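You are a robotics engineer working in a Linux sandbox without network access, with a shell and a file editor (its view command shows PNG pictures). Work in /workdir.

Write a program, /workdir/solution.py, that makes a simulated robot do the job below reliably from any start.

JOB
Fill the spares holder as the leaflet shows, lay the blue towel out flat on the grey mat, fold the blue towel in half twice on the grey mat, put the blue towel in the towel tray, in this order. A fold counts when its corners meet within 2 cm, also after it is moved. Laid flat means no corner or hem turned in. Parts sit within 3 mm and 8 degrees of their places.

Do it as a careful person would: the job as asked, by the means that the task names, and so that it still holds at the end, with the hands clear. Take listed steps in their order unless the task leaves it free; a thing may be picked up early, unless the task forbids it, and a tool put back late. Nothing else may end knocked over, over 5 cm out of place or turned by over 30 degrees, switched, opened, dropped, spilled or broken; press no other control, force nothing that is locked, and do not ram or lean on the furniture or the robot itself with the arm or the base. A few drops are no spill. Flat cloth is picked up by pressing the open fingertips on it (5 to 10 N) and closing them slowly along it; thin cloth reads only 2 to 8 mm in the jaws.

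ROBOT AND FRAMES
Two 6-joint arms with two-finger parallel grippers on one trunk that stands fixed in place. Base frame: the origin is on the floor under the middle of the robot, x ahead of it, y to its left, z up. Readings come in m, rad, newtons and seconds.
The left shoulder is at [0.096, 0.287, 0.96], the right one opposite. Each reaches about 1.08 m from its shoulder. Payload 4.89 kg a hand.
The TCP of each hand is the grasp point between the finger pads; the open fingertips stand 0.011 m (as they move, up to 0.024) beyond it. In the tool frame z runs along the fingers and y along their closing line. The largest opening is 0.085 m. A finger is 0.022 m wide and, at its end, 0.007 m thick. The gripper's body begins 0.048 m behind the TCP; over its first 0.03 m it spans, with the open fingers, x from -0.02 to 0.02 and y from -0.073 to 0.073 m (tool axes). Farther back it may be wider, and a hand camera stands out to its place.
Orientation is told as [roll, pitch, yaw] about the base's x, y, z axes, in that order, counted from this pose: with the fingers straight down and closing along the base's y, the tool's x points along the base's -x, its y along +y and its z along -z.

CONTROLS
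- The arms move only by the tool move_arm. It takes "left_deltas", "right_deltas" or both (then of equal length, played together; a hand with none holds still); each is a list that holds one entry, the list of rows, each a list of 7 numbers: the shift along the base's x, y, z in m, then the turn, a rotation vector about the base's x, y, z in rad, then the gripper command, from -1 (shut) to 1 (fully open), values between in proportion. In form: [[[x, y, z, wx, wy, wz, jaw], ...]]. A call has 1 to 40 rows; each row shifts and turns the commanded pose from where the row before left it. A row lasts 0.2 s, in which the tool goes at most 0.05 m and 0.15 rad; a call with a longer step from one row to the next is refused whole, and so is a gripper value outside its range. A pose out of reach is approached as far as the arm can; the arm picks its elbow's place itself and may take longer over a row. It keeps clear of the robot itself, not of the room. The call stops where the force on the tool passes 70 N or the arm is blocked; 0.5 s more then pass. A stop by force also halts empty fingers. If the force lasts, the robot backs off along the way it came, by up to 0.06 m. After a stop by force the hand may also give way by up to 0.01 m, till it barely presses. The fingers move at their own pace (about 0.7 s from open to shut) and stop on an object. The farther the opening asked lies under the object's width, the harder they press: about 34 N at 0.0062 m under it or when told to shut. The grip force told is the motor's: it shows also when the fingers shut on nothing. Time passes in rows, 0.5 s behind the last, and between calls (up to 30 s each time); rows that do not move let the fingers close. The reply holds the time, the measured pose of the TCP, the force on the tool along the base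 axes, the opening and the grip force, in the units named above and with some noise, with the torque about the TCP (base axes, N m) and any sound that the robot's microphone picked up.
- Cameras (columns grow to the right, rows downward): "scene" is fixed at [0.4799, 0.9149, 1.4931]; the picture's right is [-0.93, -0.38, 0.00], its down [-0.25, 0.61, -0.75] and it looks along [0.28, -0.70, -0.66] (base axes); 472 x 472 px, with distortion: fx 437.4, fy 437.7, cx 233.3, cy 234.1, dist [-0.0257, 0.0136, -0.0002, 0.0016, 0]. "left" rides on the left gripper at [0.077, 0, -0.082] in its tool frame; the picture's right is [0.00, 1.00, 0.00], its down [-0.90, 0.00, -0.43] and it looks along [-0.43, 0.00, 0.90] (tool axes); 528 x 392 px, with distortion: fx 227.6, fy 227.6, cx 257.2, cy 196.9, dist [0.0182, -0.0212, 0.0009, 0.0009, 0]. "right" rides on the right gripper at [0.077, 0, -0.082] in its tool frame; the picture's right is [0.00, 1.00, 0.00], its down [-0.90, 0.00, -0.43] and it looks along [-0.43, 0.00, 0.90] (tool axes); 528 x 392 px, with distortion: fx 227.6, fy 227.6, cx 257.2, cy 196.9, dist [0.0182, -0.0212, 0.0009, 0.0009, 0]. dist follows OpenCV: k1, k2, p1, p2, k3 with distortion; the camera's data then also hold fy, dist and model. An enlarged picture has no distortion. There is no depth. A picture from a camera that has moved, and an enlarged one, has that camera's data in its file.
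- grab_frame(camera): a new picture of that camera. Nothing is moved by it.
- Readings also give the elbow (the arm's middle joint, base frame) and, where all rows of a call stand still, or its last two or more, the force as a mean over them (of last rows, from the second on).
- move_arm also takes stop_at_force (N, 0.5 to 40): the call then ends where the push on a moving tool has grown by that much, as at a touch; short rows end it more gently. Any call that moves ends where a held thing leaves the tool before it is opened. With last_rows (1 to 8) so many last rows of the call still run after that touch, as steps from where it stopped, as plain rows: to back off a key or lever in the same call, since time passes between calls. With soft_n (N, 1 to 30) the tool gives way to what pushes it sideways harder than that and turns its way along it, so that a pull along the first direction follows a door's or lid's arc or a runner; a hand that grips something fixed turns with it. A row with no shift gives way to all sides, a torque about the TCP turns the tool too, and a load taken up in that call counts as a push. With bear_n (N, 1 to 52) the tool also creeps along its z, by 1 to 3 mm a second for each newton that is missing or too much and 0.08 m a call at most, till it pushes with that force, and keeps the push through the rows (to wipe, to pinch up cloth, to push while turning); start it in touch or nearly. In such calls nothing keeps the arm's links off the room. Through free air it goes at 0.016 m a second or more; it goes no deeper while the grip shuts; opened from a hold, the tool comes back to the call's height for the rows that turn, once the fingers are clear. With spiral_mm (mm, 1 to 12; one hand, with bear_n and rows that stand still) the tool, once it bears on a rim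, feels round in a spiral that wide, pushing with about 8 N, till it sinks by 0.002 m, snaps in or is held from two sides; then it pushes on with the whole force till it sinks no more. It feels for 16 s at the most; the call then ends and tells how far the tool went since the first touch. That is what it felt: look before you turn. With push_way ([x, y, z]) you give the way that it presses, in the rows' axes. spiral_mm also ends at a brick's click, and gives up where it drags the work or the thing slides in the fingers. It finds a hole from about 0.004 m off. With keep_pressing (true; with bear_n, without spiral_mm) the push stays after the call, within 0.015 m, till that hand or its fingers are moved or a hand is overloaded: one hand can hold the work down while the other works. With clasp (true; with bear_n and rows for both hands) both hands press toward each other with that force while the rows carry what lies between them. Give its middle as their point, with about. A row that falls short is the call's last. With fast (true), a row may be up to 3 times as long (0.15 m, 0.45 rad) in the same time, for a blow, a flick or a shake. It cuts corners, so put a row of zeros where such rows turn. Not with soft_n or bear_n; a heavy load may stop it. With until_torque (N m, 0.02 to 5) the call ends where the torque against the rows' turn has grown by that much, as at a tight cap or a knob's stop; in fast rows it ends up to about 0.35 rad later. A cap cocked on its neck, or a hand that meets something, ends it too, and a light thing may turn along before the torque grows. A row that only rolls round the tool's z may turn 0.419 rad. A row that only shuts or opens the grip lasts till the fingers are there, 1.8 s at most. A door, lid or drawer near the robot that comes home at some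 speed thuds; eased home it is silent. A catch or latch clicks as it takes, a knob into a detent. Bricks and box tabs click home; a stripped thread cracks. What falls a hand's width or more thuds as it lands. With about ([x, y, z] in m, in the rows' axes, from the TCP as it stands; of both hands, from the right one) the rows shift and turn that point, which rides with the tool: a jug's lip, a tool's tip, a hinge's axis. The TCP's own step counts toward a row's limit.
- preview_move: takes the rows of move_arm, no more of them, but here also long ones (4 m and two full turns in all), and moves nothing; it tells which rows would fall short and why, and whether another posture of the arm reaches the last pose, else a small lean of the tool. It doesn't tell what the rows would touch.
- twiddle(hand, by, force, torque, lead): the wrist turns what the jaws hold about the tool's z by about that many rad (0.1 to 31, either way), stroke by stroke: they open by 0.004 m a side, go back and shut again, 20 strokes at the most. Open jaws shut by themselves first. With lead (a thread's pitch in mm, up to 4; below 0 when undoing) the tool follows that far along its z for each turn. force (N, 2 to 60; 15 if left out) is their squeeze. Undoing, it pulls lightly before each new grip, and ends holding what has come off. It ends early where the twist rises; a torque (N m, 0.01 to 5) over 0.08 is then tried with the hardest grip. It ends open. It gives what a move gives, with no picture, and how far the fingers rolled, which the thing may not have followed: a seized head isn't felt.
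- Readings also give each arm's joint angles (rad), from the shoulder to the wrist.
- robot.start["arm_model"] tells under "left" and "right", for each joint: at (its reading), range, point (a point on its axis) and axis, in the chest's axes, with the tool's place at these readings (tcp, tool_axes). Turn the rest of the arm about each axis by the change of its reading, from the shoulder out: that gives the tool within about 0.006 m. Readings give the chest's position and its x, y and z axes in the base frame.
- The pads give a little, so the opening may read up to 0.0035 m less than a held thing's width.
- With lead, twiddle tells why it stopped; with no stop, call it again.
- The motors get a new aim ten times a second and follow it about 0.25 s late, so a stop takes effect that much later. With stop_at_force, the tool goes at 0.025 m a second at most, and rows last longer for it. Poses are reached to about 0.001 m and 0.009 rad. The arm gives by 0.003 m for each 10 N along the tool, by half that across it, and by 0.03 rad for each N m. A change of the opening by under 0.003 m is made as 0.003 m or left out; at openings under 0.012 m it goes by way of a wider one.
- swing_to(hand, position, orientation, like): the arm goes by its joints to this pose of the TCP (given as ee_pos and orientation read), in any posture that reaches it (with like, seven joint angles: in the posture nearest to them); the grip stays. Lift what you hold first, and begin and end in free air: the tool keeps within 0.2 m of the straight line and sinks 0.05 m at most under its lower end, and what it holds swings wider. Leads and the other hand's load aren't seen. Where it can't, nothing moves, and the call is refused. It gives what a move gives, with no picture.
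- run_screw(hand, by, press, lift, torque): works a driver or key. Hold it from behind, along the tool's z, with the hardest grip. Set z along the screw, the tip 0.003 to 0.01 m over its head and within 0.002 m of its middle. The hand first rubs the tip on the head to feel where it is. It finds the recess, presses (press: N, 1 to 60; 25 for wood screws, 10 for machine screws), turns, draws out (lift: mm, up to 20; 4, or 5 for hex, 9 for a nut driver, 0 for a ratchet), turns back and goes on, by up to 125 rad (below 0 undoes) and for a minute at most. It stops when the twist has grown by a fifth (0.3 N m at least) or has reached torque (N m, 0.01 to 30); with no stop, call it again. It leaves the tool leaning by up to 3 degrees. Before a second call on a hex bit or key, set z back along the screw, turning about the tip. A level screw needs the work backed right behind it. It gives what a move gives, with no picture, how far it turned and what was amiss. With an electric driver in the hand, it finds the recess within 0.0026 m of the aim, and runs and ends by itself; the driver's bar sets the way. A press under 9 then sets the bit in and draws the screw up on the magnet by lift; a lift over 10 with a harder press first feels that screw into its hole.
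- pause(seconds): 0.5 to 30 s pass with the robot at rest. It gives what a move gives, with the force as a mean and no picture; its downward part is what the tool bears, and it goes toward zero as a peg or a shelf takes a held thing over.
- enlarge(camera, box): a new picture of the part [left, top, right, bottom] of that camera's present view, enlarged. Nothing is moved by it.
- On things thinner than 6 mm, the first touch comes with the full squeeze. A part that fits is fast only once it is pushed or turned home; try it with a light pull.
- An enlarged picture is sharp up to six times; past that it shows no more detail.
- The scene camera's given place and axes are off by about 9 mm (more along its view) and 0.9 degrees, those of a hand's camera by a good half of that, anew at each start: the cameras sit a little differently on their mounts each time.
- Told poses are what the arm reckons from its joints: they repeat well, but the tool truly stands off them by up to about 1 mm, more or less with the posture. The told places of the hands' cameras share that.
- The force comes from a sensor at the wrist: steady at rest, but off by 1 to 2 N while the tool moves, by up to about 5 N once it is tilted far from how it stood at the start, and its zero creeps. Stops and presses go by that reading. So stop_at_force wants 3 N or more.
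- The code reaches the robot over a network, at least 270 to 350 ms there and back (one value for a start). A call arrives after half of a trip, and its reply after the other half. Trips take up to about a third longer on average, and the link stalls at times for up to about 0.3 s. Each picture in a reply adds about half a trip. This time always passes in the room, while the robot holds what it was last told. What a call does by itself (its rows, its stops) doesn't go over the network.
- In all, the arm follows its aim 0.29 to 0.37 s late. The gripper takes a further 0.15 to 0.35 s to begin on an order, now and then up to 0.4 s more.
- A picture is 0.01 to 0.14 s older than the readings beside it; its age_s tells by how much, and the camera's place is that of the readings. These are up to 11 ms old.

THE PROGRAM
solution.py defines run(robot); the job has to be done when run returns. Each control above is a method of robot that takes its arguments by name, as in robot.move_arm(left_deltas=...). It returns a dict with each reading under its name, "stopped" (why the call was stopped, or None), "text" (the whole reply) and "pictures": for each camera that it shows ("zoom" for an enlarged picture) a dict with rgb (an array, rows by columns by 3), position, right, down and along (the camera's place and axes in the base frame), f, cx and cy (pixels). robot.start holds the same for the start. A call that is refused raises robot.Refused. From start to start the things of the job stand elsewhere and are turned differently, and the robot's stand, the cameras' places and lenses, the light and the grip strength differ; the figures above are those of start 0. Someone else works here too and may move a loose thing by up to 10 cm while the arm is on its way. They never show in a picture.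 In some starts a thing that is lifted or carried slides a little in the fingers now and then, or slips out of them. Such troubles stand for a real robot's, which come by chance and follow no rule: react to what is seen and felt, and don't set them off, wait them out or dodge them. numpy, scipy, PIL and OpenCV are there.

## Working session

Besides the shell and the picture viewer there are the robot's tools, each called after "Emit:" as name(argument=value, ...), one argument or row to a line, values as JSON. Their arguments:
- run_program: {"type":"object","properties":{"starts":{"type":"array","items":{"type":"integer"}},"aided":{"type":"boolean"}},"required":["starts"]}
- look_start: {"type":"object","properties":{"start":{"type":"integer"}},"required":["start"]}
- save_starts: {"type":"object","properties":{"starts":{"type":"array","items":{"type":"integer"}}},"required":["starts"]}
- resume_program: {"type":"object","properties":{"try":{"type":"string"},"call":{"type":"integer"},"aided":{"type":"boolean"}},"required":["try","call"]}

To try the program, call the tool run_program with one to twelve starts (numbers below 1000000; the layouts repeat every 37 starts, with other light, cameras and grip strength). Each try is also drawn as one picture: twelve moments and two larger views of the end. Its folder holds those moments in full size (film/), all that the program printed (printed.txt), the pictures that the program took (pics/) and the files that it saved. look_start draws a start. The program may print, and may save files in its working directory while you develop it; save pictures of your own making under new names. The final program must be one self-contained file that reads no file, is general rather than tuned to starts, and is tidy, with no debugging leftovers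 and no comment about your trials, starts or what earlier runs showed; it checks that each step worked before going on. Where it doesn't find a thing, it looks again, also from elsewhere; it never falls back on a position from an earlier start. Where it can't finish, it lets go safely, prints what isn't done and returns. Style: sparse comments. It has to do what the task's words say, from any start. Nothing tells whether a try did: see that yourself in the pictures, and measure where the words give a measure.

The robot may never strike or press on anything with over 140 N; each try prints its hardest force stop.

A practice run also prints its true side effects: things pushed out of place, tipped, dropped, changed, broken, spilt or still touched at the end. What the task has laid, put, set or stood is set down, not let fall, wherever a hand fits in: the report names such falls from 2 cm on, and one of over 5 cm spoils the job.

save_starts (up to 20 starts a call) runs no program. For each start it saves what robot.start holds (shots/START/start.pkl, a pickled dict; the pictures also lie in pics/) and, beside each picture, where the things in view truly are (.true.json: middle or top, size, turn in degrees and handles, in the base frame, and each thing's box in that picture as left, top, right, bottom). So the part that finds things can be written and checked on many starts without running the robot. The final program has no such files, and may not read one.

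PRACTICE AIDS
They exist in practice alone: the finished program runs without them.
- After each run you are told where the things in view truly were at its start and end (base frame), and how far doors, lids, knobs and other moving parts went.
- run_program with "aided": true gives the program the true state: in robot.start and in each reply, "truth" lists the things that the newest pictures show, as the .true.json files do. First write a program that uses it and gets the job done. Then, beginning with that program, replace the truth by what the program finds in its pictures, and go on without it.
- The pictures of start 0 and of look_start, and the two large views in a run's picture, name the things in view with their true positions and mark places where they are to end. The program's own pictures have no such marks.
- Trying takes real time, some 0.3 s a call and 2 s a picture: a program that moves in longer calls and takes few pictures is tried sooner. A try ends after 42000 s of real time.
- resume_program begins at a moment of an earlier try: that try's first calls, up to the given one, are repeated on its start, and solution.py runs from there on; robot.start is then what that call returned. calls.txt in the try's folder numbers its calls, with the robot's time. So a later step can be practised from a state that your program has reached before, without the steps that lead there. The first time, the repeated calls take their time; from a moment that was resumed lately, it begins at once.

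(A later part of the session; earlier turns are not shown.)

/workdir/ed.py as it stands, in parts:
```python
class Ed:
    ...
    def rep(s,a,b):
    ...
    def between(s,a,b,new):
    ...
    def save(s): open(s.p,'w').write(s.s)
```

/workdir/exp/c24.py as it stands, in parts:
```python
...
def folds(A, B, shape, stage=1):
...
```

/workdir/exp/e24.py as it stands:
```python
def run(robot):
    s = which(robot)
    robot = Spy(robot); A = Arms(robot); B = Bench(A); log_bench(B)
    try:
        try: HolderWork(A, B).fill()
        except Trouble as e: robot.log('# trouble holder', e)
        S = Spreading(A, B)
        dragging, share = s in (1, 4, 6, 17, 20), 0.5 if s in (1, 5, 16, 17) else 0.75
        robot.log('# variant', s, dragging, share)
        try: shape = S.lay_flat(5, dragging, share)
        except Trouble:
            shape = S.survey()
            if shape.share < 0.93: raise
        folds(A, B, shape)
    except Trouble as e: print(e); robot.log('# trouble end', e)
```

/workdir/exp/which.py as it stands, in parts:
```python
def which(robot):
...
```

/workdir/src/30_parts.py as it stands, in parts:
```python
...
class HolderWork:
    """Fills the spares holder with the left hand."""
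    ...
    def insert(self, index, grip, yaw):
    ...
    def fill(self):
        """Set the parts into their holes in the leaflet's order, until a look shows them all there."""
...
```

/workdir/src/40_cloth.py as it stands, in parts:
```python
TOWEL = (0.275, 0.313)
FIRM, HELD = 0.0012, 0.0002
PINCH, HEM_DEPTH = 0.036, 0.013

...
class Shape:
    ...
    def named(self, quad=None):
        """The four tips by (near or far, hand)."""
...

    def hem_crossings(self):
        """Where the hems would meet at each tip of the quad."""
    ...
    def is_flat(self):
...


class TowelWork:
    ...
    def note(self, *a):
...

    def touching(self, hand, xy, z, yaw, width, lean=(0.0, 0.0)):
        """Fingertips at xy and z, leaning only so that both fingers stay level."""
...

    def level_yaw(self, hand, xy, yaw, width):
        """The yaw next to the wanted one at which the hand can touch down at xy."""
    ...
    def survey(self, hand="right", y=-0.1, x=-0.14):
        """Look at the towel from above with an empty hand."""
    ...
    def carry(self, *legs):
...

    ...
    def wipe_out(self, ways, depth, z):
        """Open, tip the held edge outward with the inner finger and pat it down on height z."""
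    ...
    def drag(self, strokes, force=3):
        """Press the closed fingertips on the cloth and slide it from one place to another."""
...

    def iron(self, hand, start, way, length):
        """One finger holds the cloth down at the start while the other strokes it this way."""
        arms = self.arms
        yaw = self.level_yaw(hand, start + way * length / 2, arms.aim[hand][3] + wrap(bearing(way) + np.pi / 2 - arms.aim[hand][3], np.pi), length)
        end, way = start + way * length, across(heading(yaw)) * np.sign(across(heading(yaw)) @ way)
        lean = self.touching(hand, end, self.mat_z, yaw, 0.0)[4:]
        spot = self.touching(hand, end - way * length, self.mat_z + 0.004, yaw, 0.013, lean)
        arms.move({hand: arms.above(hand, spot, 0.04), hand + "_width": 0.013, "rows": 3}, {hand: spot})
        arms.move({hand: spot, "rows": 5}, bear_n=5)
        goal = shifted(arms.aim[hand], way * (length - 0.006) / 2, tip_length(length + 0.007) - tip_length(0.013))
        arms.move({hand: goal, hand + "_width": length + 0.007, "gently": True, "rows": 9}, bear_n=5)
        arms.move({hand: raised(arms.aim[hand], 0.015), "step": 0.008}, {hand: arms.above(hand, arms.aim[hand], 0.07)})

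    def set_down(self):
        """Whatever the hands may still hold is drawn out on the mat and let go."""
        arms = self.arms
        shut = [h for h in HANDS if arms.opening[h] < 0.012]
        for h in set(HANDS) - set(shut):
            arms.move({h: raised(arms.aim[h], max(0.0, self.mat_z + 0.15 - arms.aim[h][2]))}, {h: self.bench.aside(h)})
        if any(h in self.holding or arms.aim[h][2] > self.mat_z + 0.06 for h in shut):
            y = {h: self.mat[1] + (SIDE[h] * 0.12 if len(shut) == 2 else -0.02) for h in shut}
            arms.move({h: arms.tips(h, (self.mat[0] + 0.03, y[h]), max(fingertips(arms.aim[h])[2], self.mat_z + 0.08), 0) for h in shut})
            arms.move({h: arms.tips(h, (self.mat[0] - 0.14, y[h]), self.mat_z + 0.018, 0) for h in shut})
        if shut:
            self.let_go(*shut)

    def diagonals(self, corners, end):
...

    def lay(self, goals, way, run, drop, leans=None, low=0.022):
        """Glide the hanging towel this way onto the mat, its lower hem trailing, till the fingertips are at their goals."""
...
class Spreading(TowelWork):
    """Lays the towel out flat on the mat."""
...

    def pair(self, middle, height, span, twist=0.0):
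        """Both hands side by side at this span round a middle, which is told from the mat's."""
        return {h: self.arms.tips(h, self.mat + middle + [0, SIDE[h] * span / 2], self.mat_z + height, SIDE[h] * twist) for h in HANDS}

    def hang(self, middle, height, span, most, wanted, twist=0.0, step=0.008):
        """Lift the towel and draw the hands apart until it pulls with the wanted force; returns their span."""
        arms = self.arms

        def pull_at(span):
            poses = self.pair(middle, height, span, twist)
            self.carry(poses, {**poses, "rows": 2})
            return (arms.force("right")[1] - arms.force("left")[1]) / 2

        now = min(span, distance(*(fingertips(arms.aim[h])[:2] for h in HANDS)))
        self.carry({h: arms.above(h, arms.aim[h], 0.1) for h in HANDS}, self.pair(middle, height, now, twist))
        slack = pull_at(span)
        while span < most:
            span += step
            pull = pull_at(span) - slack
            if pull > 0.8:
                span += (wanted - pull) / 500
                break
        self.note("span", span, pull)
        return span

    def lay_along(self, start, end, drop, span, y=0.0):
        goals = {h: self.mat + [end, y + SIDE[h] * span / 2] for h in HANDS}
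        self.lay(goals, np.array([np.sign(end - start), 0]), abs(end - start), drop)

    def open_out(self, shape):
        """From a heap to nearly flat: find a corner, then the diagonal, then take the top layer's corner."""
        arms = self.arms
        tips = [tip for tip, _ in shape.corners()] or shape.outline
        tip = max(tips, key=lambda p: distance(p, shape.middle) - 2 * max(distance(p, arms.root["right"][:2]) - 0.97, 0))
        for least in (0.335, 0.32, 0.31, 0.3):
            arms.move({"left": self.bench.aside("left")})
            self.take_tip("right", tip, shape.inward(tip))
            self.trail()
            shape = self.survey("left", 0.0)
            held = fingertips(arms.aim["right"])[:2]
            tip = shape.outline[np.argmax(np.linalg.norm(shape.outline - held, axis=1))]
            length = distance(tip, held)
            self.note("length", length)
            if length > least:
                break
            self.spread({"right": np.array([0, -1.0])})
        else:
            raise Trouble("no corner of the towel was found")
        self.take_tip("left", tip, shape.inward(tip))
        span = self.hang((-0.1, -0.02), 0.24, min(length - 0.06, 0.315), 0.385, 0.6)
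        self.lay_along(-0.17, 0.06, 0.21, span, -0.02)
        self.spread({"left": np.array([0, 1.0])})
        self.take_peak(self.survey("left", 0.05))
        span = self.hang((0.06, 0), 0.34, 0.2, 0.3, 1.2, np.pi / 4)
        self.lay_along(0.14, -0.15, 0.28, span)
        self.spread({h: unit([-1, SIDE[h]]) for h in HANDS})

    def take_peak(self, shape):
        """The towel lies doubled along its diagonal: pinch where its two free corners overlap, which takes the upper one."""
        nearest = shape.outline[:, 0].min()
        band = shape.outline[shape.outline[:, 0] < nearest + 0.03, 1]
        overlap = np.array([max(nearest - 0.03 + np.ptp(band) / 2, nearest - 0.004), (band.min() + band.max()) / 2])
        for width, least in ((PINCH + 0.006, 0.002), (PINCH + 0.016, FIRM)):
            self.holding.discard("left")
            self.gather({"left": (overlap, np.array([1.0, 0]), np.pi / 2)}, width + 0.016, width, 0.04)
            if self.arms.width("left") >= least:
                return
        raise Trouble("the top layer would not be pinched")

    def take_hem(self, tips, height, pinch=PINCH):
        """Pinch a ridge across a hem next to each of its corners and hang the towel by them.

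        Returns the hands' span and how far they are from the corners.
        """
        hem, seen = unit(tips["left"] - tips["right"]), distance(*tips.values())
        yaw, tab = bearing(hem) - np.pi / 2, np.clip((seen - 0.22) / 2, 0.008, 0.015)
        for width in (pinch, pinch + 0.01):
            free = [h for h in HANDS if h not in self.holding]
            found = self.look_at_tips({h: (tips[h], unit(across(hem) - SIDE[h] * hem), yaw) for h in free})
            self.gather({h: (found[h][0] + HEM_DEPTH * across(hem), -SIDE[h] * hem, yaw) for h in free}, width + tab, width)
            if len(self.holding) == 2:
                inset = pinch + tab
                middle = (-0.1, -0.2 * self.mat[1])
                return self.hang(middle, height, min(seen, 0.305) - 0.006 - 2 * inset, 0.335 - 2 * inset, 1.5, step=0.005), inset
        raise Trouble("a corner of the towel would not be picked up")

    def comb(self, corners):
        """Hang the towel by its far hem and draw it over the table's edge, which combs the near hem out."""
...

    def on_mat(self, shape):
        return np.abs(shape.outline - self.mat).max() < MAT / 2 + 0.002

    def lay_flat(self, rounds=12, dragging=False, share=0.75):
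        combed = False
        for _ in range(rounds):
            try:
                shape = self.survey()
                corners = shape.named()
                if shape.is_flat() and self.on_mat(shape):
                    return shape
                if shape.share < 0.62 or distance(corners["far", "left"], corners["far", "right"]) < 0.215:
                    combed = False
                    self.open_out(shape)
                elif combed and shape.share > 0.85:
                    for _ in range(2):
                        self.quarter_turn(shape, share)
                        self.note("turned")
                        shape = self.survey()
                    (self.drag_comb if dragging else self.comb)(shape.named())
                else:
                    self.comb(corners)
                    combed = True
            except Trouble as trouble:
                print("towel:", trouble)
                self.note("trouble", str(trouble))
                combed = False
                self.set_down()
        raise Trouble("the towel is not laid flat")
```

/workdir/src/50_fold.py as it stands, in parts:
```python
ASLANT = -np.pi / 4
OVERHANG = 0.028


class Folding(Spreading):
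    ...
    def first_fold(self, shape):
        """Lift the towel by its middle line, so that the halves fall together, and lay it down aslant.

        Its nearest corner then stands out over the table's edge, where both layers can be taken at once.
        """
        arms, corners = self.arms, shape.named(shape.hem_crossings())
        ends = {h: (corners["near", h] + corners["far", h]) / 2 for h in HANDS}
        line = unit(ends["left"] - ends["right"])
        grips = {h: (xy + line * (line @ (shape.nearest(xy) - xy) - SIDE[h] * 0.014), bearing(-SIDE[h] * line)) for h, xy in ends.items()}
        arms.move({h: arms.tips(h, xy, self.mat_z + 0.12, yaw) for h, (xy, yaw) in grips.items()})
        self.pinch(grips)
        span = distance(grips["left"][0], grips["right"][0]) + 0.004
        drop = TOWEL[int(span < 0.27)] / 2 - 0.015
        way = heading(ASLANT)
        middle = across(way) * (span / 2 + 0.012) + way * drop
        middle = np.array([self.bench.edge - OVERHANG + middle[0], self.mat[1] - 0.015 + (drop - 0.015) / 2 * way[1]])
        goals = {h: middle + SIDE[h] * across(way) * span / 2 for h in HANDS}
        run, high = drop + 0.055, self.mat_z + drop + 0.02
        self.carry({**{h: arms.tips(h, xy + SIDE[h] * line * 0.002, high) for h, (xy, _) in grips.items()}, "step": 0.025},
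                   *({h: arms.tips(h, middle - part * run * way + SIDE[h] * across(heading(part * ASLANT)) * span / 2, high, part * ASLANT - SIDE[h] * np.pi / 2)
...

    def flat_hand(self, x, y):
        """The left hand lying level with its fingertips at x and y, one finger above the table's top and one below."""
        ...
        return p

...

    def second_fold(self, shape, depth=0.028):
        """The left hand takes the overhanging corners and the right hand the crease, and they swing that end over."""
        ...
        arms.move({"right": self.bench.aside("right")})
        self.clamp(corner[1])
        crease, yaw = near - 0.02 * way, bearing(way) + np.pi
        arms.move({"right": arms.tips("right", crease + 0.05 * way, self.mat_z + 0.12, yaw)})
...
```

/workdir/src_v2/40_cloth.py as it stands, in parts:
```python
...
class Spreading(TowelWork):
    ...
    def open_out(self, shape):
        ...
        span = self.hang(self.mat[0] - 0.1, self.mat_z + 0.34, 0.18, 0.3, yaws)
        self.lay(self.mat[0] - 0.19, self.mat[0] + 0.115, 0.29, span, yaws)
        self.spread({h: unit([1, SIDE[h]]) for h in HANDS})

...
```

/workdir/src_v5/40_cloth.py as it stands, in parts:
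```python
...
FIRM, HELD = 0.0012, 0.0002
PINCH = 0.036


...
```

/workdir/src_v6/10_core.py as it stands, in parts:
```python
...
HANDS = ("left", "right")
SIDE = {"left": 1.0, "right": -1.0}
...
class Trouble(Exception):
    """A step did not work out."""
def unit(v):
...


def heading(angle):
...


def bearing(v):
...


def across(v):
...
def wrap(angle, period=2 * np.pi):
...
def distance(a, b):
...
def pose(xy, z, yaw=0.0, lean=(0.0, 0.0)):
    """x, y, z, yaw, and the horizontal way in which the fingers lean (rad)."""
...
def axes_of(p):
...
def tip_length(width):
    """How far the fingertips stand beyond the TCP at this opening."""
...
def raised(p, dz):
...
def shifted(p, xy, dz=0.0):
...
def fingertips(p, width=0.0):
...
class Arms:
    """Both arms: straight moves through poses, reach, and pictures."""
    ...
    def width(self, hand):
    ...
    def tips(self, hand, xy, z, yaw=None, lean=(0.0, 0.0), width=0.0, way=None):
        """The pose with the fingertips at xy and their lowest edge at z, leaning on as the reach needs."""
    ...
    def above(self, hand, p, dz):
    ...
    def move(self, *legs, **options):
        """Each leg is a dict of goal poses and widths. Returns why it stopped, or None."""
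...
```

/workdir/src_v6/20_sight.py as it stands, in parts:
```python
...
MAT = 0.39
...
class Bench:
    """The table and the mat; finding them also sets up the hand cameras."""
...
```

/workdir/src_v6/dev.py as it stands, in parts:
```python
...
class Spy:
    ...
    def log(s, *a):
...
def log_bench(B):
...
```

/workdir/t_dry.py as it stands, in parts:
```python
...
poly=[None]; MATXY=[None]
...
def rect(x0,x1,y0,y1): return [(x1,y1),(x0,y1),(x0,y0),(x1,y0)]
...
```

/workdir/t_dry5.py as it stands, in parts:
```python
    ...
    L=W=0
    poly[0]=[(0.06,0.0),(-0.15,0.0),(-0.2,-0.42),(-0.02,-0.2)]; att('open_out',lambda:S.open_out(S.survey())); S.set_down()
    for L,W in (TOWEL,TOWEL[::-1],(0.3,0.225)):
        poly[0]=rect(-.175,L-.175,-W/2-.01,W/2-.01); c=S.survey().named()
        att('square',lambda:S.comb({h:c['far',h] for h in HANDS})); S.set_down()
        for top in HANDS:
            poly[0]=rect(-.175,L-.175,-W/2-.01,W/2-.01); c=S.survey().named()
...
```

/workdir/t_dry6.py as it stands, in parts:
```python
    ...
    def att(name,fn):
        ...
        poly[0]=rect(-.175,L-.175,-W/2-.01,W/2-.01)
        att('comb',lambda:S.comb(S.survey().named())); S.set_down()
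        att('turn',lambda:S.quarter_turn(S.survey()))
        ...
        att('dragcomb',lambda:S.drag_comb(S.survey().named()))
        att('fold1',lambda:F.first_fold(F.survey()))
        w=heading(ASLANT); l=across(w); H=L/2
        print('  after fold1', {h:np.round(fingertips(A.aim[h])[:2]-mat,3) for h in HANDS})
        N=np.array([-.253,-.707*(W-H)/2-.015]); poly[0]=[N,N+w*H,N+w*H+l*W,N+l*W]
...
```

View /workdir/view/a.png

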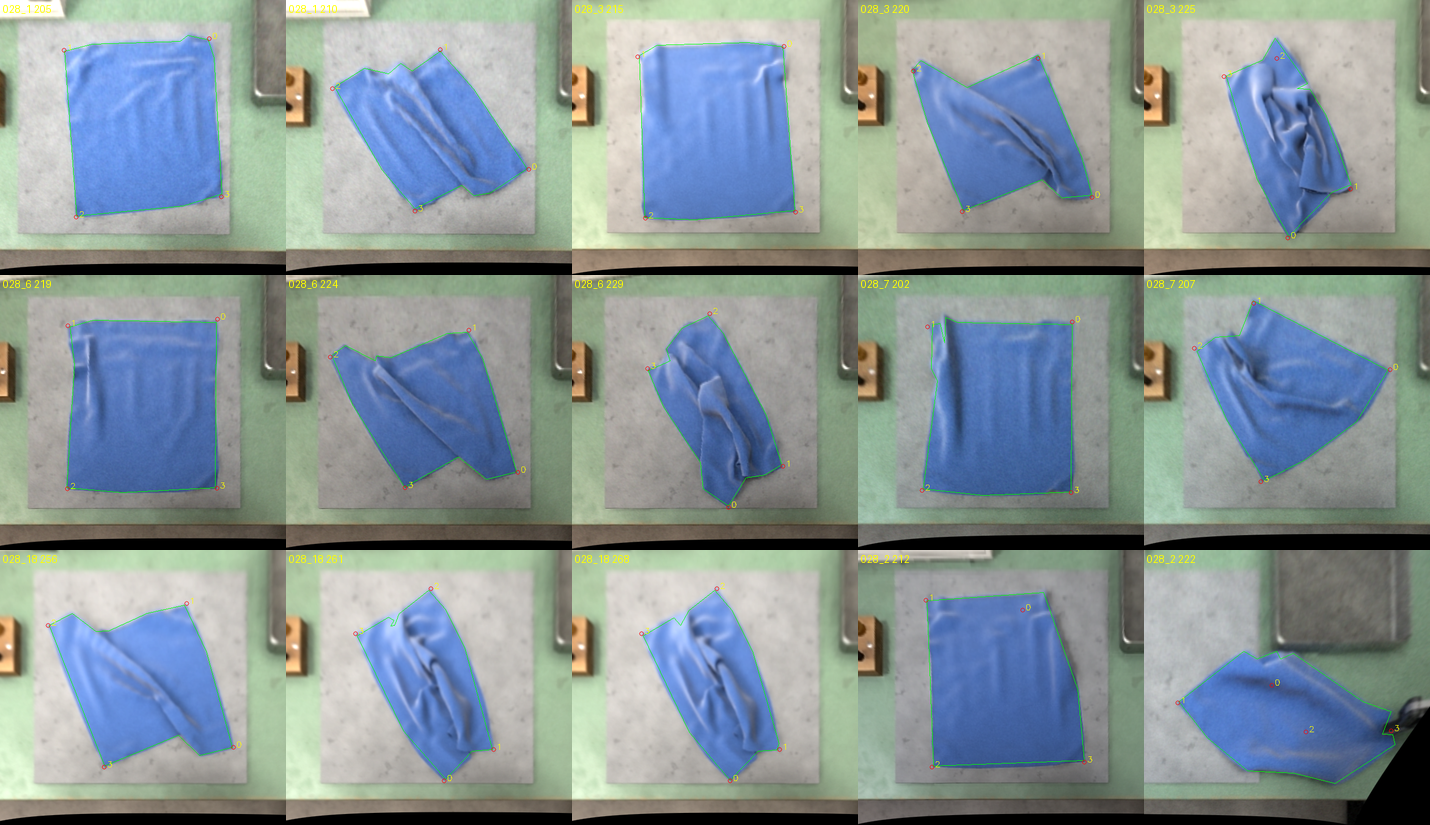

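```bash
cd /workdir
grep -h 'clamp' runs/028_start3/log.txt | rev | cut -c1-60 | rev
cat > /tmp/p2.py <<'EOF'
import sys; sys.path.insert(0,'/workdir')
from ed import Ed
e=Ed('src/40_cloth.py')
e.rep('PINCH, HEM_DEPTH = 0.036, 0.013','PINCH = 0.036\nOVERHANG = 0.025')
e.between('    def iron(','    def set_down(','''    def iron(self, strokes, length=0.072):
        """One finger holds the cloth down while the other strokes it outward, up to a place; each stroke is that place and its way."""
        arms, spots, ways = self.arms, {}, {}
        for h, (end, way) in strokes.items():
            yaw = self.level_yaw(h, end, wrap(bearing(way) + np.pi / 2, np.pi), length)
            ways[h] = across(heading(yaw)) * np.sign(across(heading(yaw)) @ way)
            lean = self.touching(h, end, self.mat_z, yaw, 0.0)[4:]
            spots[h] = self.touching(h, end - ways[h] * length, self.mat_z + 0.004, yaw, 0.013, lean)
        arms.move({**{h: arms.above(h, p, 0.04) for h, p in spots.items()}, **{h + "_width": 0.013 for h in spots}, "rows": 3}, spots)
        arms.move({**spots, "rows": 5}, bear_n=5)
        sink = tip_length(length + 0.007) - tip_length(0.013)
        arms.move({**{h: shifted(arms.aim[h], way * (length - 0.006) / 2, sink) for h, way in ways.items()},
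                   **{h + "_width": length + 0.007 for h in spots}, "gently": True, "rows": 9}, bear_n=5)
        arms.move({**{h: raised(arms.aim[h], 0.015) for h in spots}, "step": 0.008}, {h: arms.above(h, arms.aim[h], 0.07) for h in spots})

    def clamp(self, places):
        """Take what overhangs the table's edge by its faces, each hand lying level at its y."""
        arms, edge = self.arms, self.bench.edge

        def level(x, dz=0.0):
            poses = {h: pose((x, y), self.table_z + 0.002 + dz, -SIDE[h] * np.pi / 2, (1.5, 0)) for h, y in places.items()}
            return {h: p - np.r_[axes_of(p)[:, 2] * tip_length(0), 0, 0, 0] for h, p in poses.items()}

        def jaws(width):
            return {h + "_width": width for h in places}

        self.carry({**level(edge - 0.09, 0.12), **jaws(0.06)}, level(edge - 0.07), {**level(edge - 0.008), "step": 0.02}, {**jaws(0.024), "rows": 3})
        self.note("peek", list(places))
        felt = arms.move({**level(edge - 0.002), "step": 0.002}, stop_at_force=4)
        arms.move({**{h: shifted(arms.aim[h], (-0.003 if felt else -0.001, 0)) for h in places}, **jaws(0.013), "rows": 3}, jaws(0.0))
        self.note("grip", "clamp", bool(felt), [(h, arms.width(h)) for h in places])

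''')
e.between('    def lay_along(','    def open_out(','''    def comb(self, span, twist, depth, low):
        """Lower the hanging towel in front of the table and draw it over the edge, which combs its lower hem out."""
        end = np.array([depth - MAT / 2 + 0.02 - low / 2, np.clip(-0.3 * self.mat[1] - 0.005, -0.02, 0.01)])
        run = self.mat[0] + end[0] - self.bench.edge + 0.055
        path = ((1, 1.15, 0.04), (1, 0.58, 0.04), (0.8, 0.35, 0.02), (0.43, 0.15, 0.02), (0.17, 0.06, 0.02), (0, 0, 0.02))
        self.carry(*({**self.pair(end - [run * back, 0], low + depth * height, span, twist), "step": step} for back, height, step in path))

''')
e.rep('''        self.lay_along(-0.17, 0.06, 0.21, span, -0.02)
''','''        self.lay({h: self.mat + [0.06, SIDE[h] * span / 2 - 0.02] for h in HANDS}, np.array([1.0, 0]), 0.23, 0.21)
''')
e.between('        span = self.hang((0.06, 0), 0.34','    def take_peak(','''        span = self.hang((-0.1, -0.2 * self.mat[1]), 0.35, 0.22, 0.3, 1.2, 3 * np.pi / 4)
        self.comb(span, 3 * np.pi / 4, 0.27, 0.012)
        self.wipe_out({h: unit([1, SIDE[h]]) for h in HANDS}, 0.026, self.mat_z + 0.002)

''')
e.between('    def take_hem(','    def on_mat(','''    def turn_over(self, shape, low):
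        """Slide the near hem over the table's edge, take its corners by their faces and comb the far hem out."""
        arms, corners = self.arms, shape.named()
        hem = distance(corners["near", "left"], corners["near", "right"])
        strokes = {}
        for h, way in self.diagonals(corners, "near").items():
            strokes[h] = corners["near", h] + 0.052 * way, np.array([self.bench.edge - OVERHANG, self.mat[1] + SIDE[h] * hem / 2]) + 0.052 * unit([1, -SIDE[h]])
        self.drag(strokes)
        corners = self.survey(x=-0.22).named()
        self.note("overhang", [round((self.bench.edge - corners["near", h][0]) * 1000) for h in HANDS])
        places = {h: corners["near", h][1] - SIDE[h] * 0.015 for h in HANDS}
        self.clamp(places)
        span = self.hang((self.bench.edge - self.mat[0], -0.2 * self.mat[1]), 0.35, places["left"] - places["right"] - 0.006, 0.3, 1.2, -np.pi / 2, 0.005)
        self.note("peek", HANDS)
        self.comb(span, -np.pi / 2, TOWEL[int(span < 0.268)] - OVERHANG, low)
        self.note("peek", HANDS)
        if low < 0.02:
            self.wipe_out({h: np.array([1.0, 0]) for h in HANDS}, 0.02, self.mat_z + 0.002)
        else:
            arms.move({h + "_width": 0.014 for h in HANDS})
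            ends = {h: fingertips(arms.aim[h])[:2] + [0.025 + low / 2, 0] for h in HANDS}
            arms.move({**{h: arms.tips(h, ends[h], self.mat_z + 0.6 * low) for h in HANDS}, "step": 0.01}, {h: arms.tips(h, ends[h], self.mat_z + 0.1) for h in HANDS})

''')
e.between('    def lay_flat(',None,'''    def lay_flat(self, rounds=12, low=0.008, least=0):
        turns = 0
        for _ in range(rounds):
            try:
                shape = self.survey()
                corners = shape.named(shape.hem_crossings())
                if shape.is_flat() and self.on_mat(shape) and turns >= least:
                    return shape
                if shape.share < 0.7 or turns > 3 or distance(corners["near", "left"], corners["near", "right"]) < 0.2:
                    turns = 0
                    self.open_out(shape)
                    continue
                turns += 1
                self.iron({h: (corners["near", h], -way) for h, way in self.diagonals(corners, "near").items()})
                self.note("ironed")
                self.turn_over(self.survey(), low)
                self.note("turned")
            except Trouble as trouble:
                print("towel:", trouble)
                self.note("trouble", str(trouble))
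                self.set_down()
        raise Trouble("the towel is not laid flat")
''')
e.save()
e=Ed('src/50_fold.py')
e.rep('OVERHANG = 0.028\n','').rep('self.bench.edge - OVERHANG + middle[0]','self.bench.edge - OVERHANG - 0.003 + middle[0]')
e.between('    def flat_hand(','    def second_fold(','')
e.rep('''        self.clamp(corner[1])
''','''        self.clamp({"left": corner[1]})
        if arms.width("left") < HELD:
            raise Trouble("the towel's corners would not be picked up")
        self.holding.add("left")
''')
e.save()
EOF
python3 /tmp/p2.py
cat > exp/e25.py <<'EOF'
def run(robot):
    s = which(robot)
    robot = Spy(robot); A = Arms(robot); B = Bench(A); log_bench(B)
    try:
        try: HolderWork(A, B).fill()
        except Trouble as e: robot.log('# trouble holder', e)
        S = Spreading(A, B)
        low = (0.008, 0.025, 0.04)[[1,2,3,4,5,6,7,16,17,18,20,21].index(s) % 3]
        robot.log('# variant', s, low)
        try: shape = S.lay_flat(5, low)
        except Trouble:
            shape = S.survey()
            if shape.share < 0.95: raise
        folds(A, B, shape)
    except Trouble as e: print(e); robot.log('# trouble end', e)
EOF
./build.sh exp/which.py exp/c24.py exp/e25.py
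python3 - <<'EOF'
s=open('/workdir/t_dry6.py').read()
i=s.index("        att('comb'"); j=s.index("        att('fold1'")
s=s[:i]+'''        poly[0]=[(0.06,0.0),(-0.15,0.0),(-0.2,-0.42),(-0.02,-0.2)]; att('open_out',lambda:S.open_out(S.survey())); S.set_down()
        poly[0]=rect(-.175,L-.175,-W/2-.01,W/2-.01); c=S.survey().named()
        att('iron',lambda:S.iron({h: (c["near", h], -way) for h, way in S.diagonals(c, "near").items()}))
        att('turn',lambda:S.turn_over(S.survey(),.008)); att('turn',lambda:S.turn_over(S.survey(),.04))
'''+s[j:]
s=s.replace("        print('  after fold1'","        0 and print('  after fold1'")
open('/workdir/t_dry6.py','w').write(s)
EOF
python3 t_dry6.py
```

```text
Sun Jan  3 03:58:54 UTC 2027
(0.871, -0.1)
open_out 0.275 0.313 TROUBLE the left hand can't reach [ 0.83 -0.34]
open_out 0.313 0.275 TROUBLE the left hand can't reach [ 0.83 -0.34]
iron 0.313 0.275 TROUBLE the hands would get in each other's way
(0.871, 0.1)
open_out 0.275 0.313 TROUBLE the hands would get in each other's way
open_out 0.313 0.275 TROUBLE the hands would get in each other's way
iron 0.313 0.275 TROUBLE the hands would get in each other's way
(0.821, 0.0)
open_out 0.275 0.313 TROUBLE the hands would get in each other's way
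open_out 0.313 0.275 TROUBLE the hands would get in each other's way
iron 0.313 0.275 TROUBLE the hands would get in each other's way
(0.821, -0.1)
open_out 0.275 0.313 TROUBLE the left hand can't reach the towel
open_out 0.313 0.275 TROUBLE the left hand can't reach the towel
iron 0.313 0.275 TROUBLE the hands would get in each other's way
(0.821, 0.1)
open_out 0.275 0.313 TROUBLE the hands would get in each other's way
open_out 0.313 0.275 TROUBLE the hands would get in each other's way
iron 0.313 0.275 TROUBLE the hands would get in each other's waybash: rev: command not found
bash: rev: command not found
```

```bash
cd /workdir; cat > /tmp/p3.py <<'EOF'
import sys; sys.path.insert(0,'/workdir')
from ed import Ed
e=Ed('src/40_cloth.py')
e.rep('wrap(bearing(way) + np.pi / 2, np.pi), length)','wrap(bearing(way) + SIDE[h] * np.pi / 2), length)')
e.between('    def pair(','    def hang(','''    def pair(self, middle, height, span, yaws):
        """Both hands side by side at this span round a middle, which is told from the mat's."""
        return {h: self.arms.tips(h, self.mat + middle + [0, SIDE[h] * span / 2], self.mat_z + height, yaw) for h, yaw in zip(HANDS, yaws)}

''')
e.rep('most, wanted, twist=0.0, step=0.008','most, wanted, yaws=(0, 0), step=0.008').rep('span, twist)','span, yaws)').rep('now, twist)','now, yaws)').rep('span, twist, depth','span, yaws, depth')
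e.rep('''        span = self.hang((-0.1, -0.2 * self.mat[1]), 0.35, 0.22, 0.3, 1.2, 3 * np.pi / 4)
        self.comb(span, 3 * np.pi / 4, 0.27, 0.012)
''','''        yaws = (-np.pi / 4, -3 * np.pi / 4)
        self.comb(self.hang((-0.1, -0.2 * self.mat[1]), 0.35, 0.21, 0.3, 1.2, yaws), yaws, 0.27, 0.012)
''')
e.rep('np.array([1.0, 0]), np.pi / 2)}, width + 0.016','np.array([1.0, 0]), -np.pi / 2)}, width + 0.016')
e.rep('''        span = self.hang((self.bench.edge''','''        yaws = (-np.pi / 2, np.pi / 2)
        span = self.hang((self.bench.edge''').rep('0.3, 1.2, -np.pi / 2, 0.005)','0.3, 1.2, yaws, 0.005)').rep('self.comb(span, -np.pi / 2,','self.comb(span, yaws,')
e.save()
s=open('/workdir/t_dry6.py').read()
s=s.replace("""att('open_out',lambda:S.open_out(S.survey())); S.set_down()""","""tp=S.take_peak
        def peak(sh): poly[0]=[(0.07,0.18),(-0.13,-0.02),(0.07,-0.22)]; tp(S.survey('left',.05))
        S.take_peak=peak; att('open_out',lambda:S.open_out(S.survey())); S.set_down(); S.take_peak=tp""")
open('/workdir/t_dry6.py','w').write(s)
EOF
python3 /tmp/p3.py; ./build.sh exp/which.py exp/c24.py exp/e25.py; python3 t_dry6.py; grep -h 'clamp' runs/028_start3/log.txt | tail -c 60
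```

```text
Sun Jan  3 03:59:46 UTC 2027
(0.871, -0.1)
(0.871, 0.1)
(0.821, 0.0)
(0.821, -0.1)
(0.821, 0.1)
 line, as far along as the tool got 0.0028 [-3.3 -0.1 -4.2]
```

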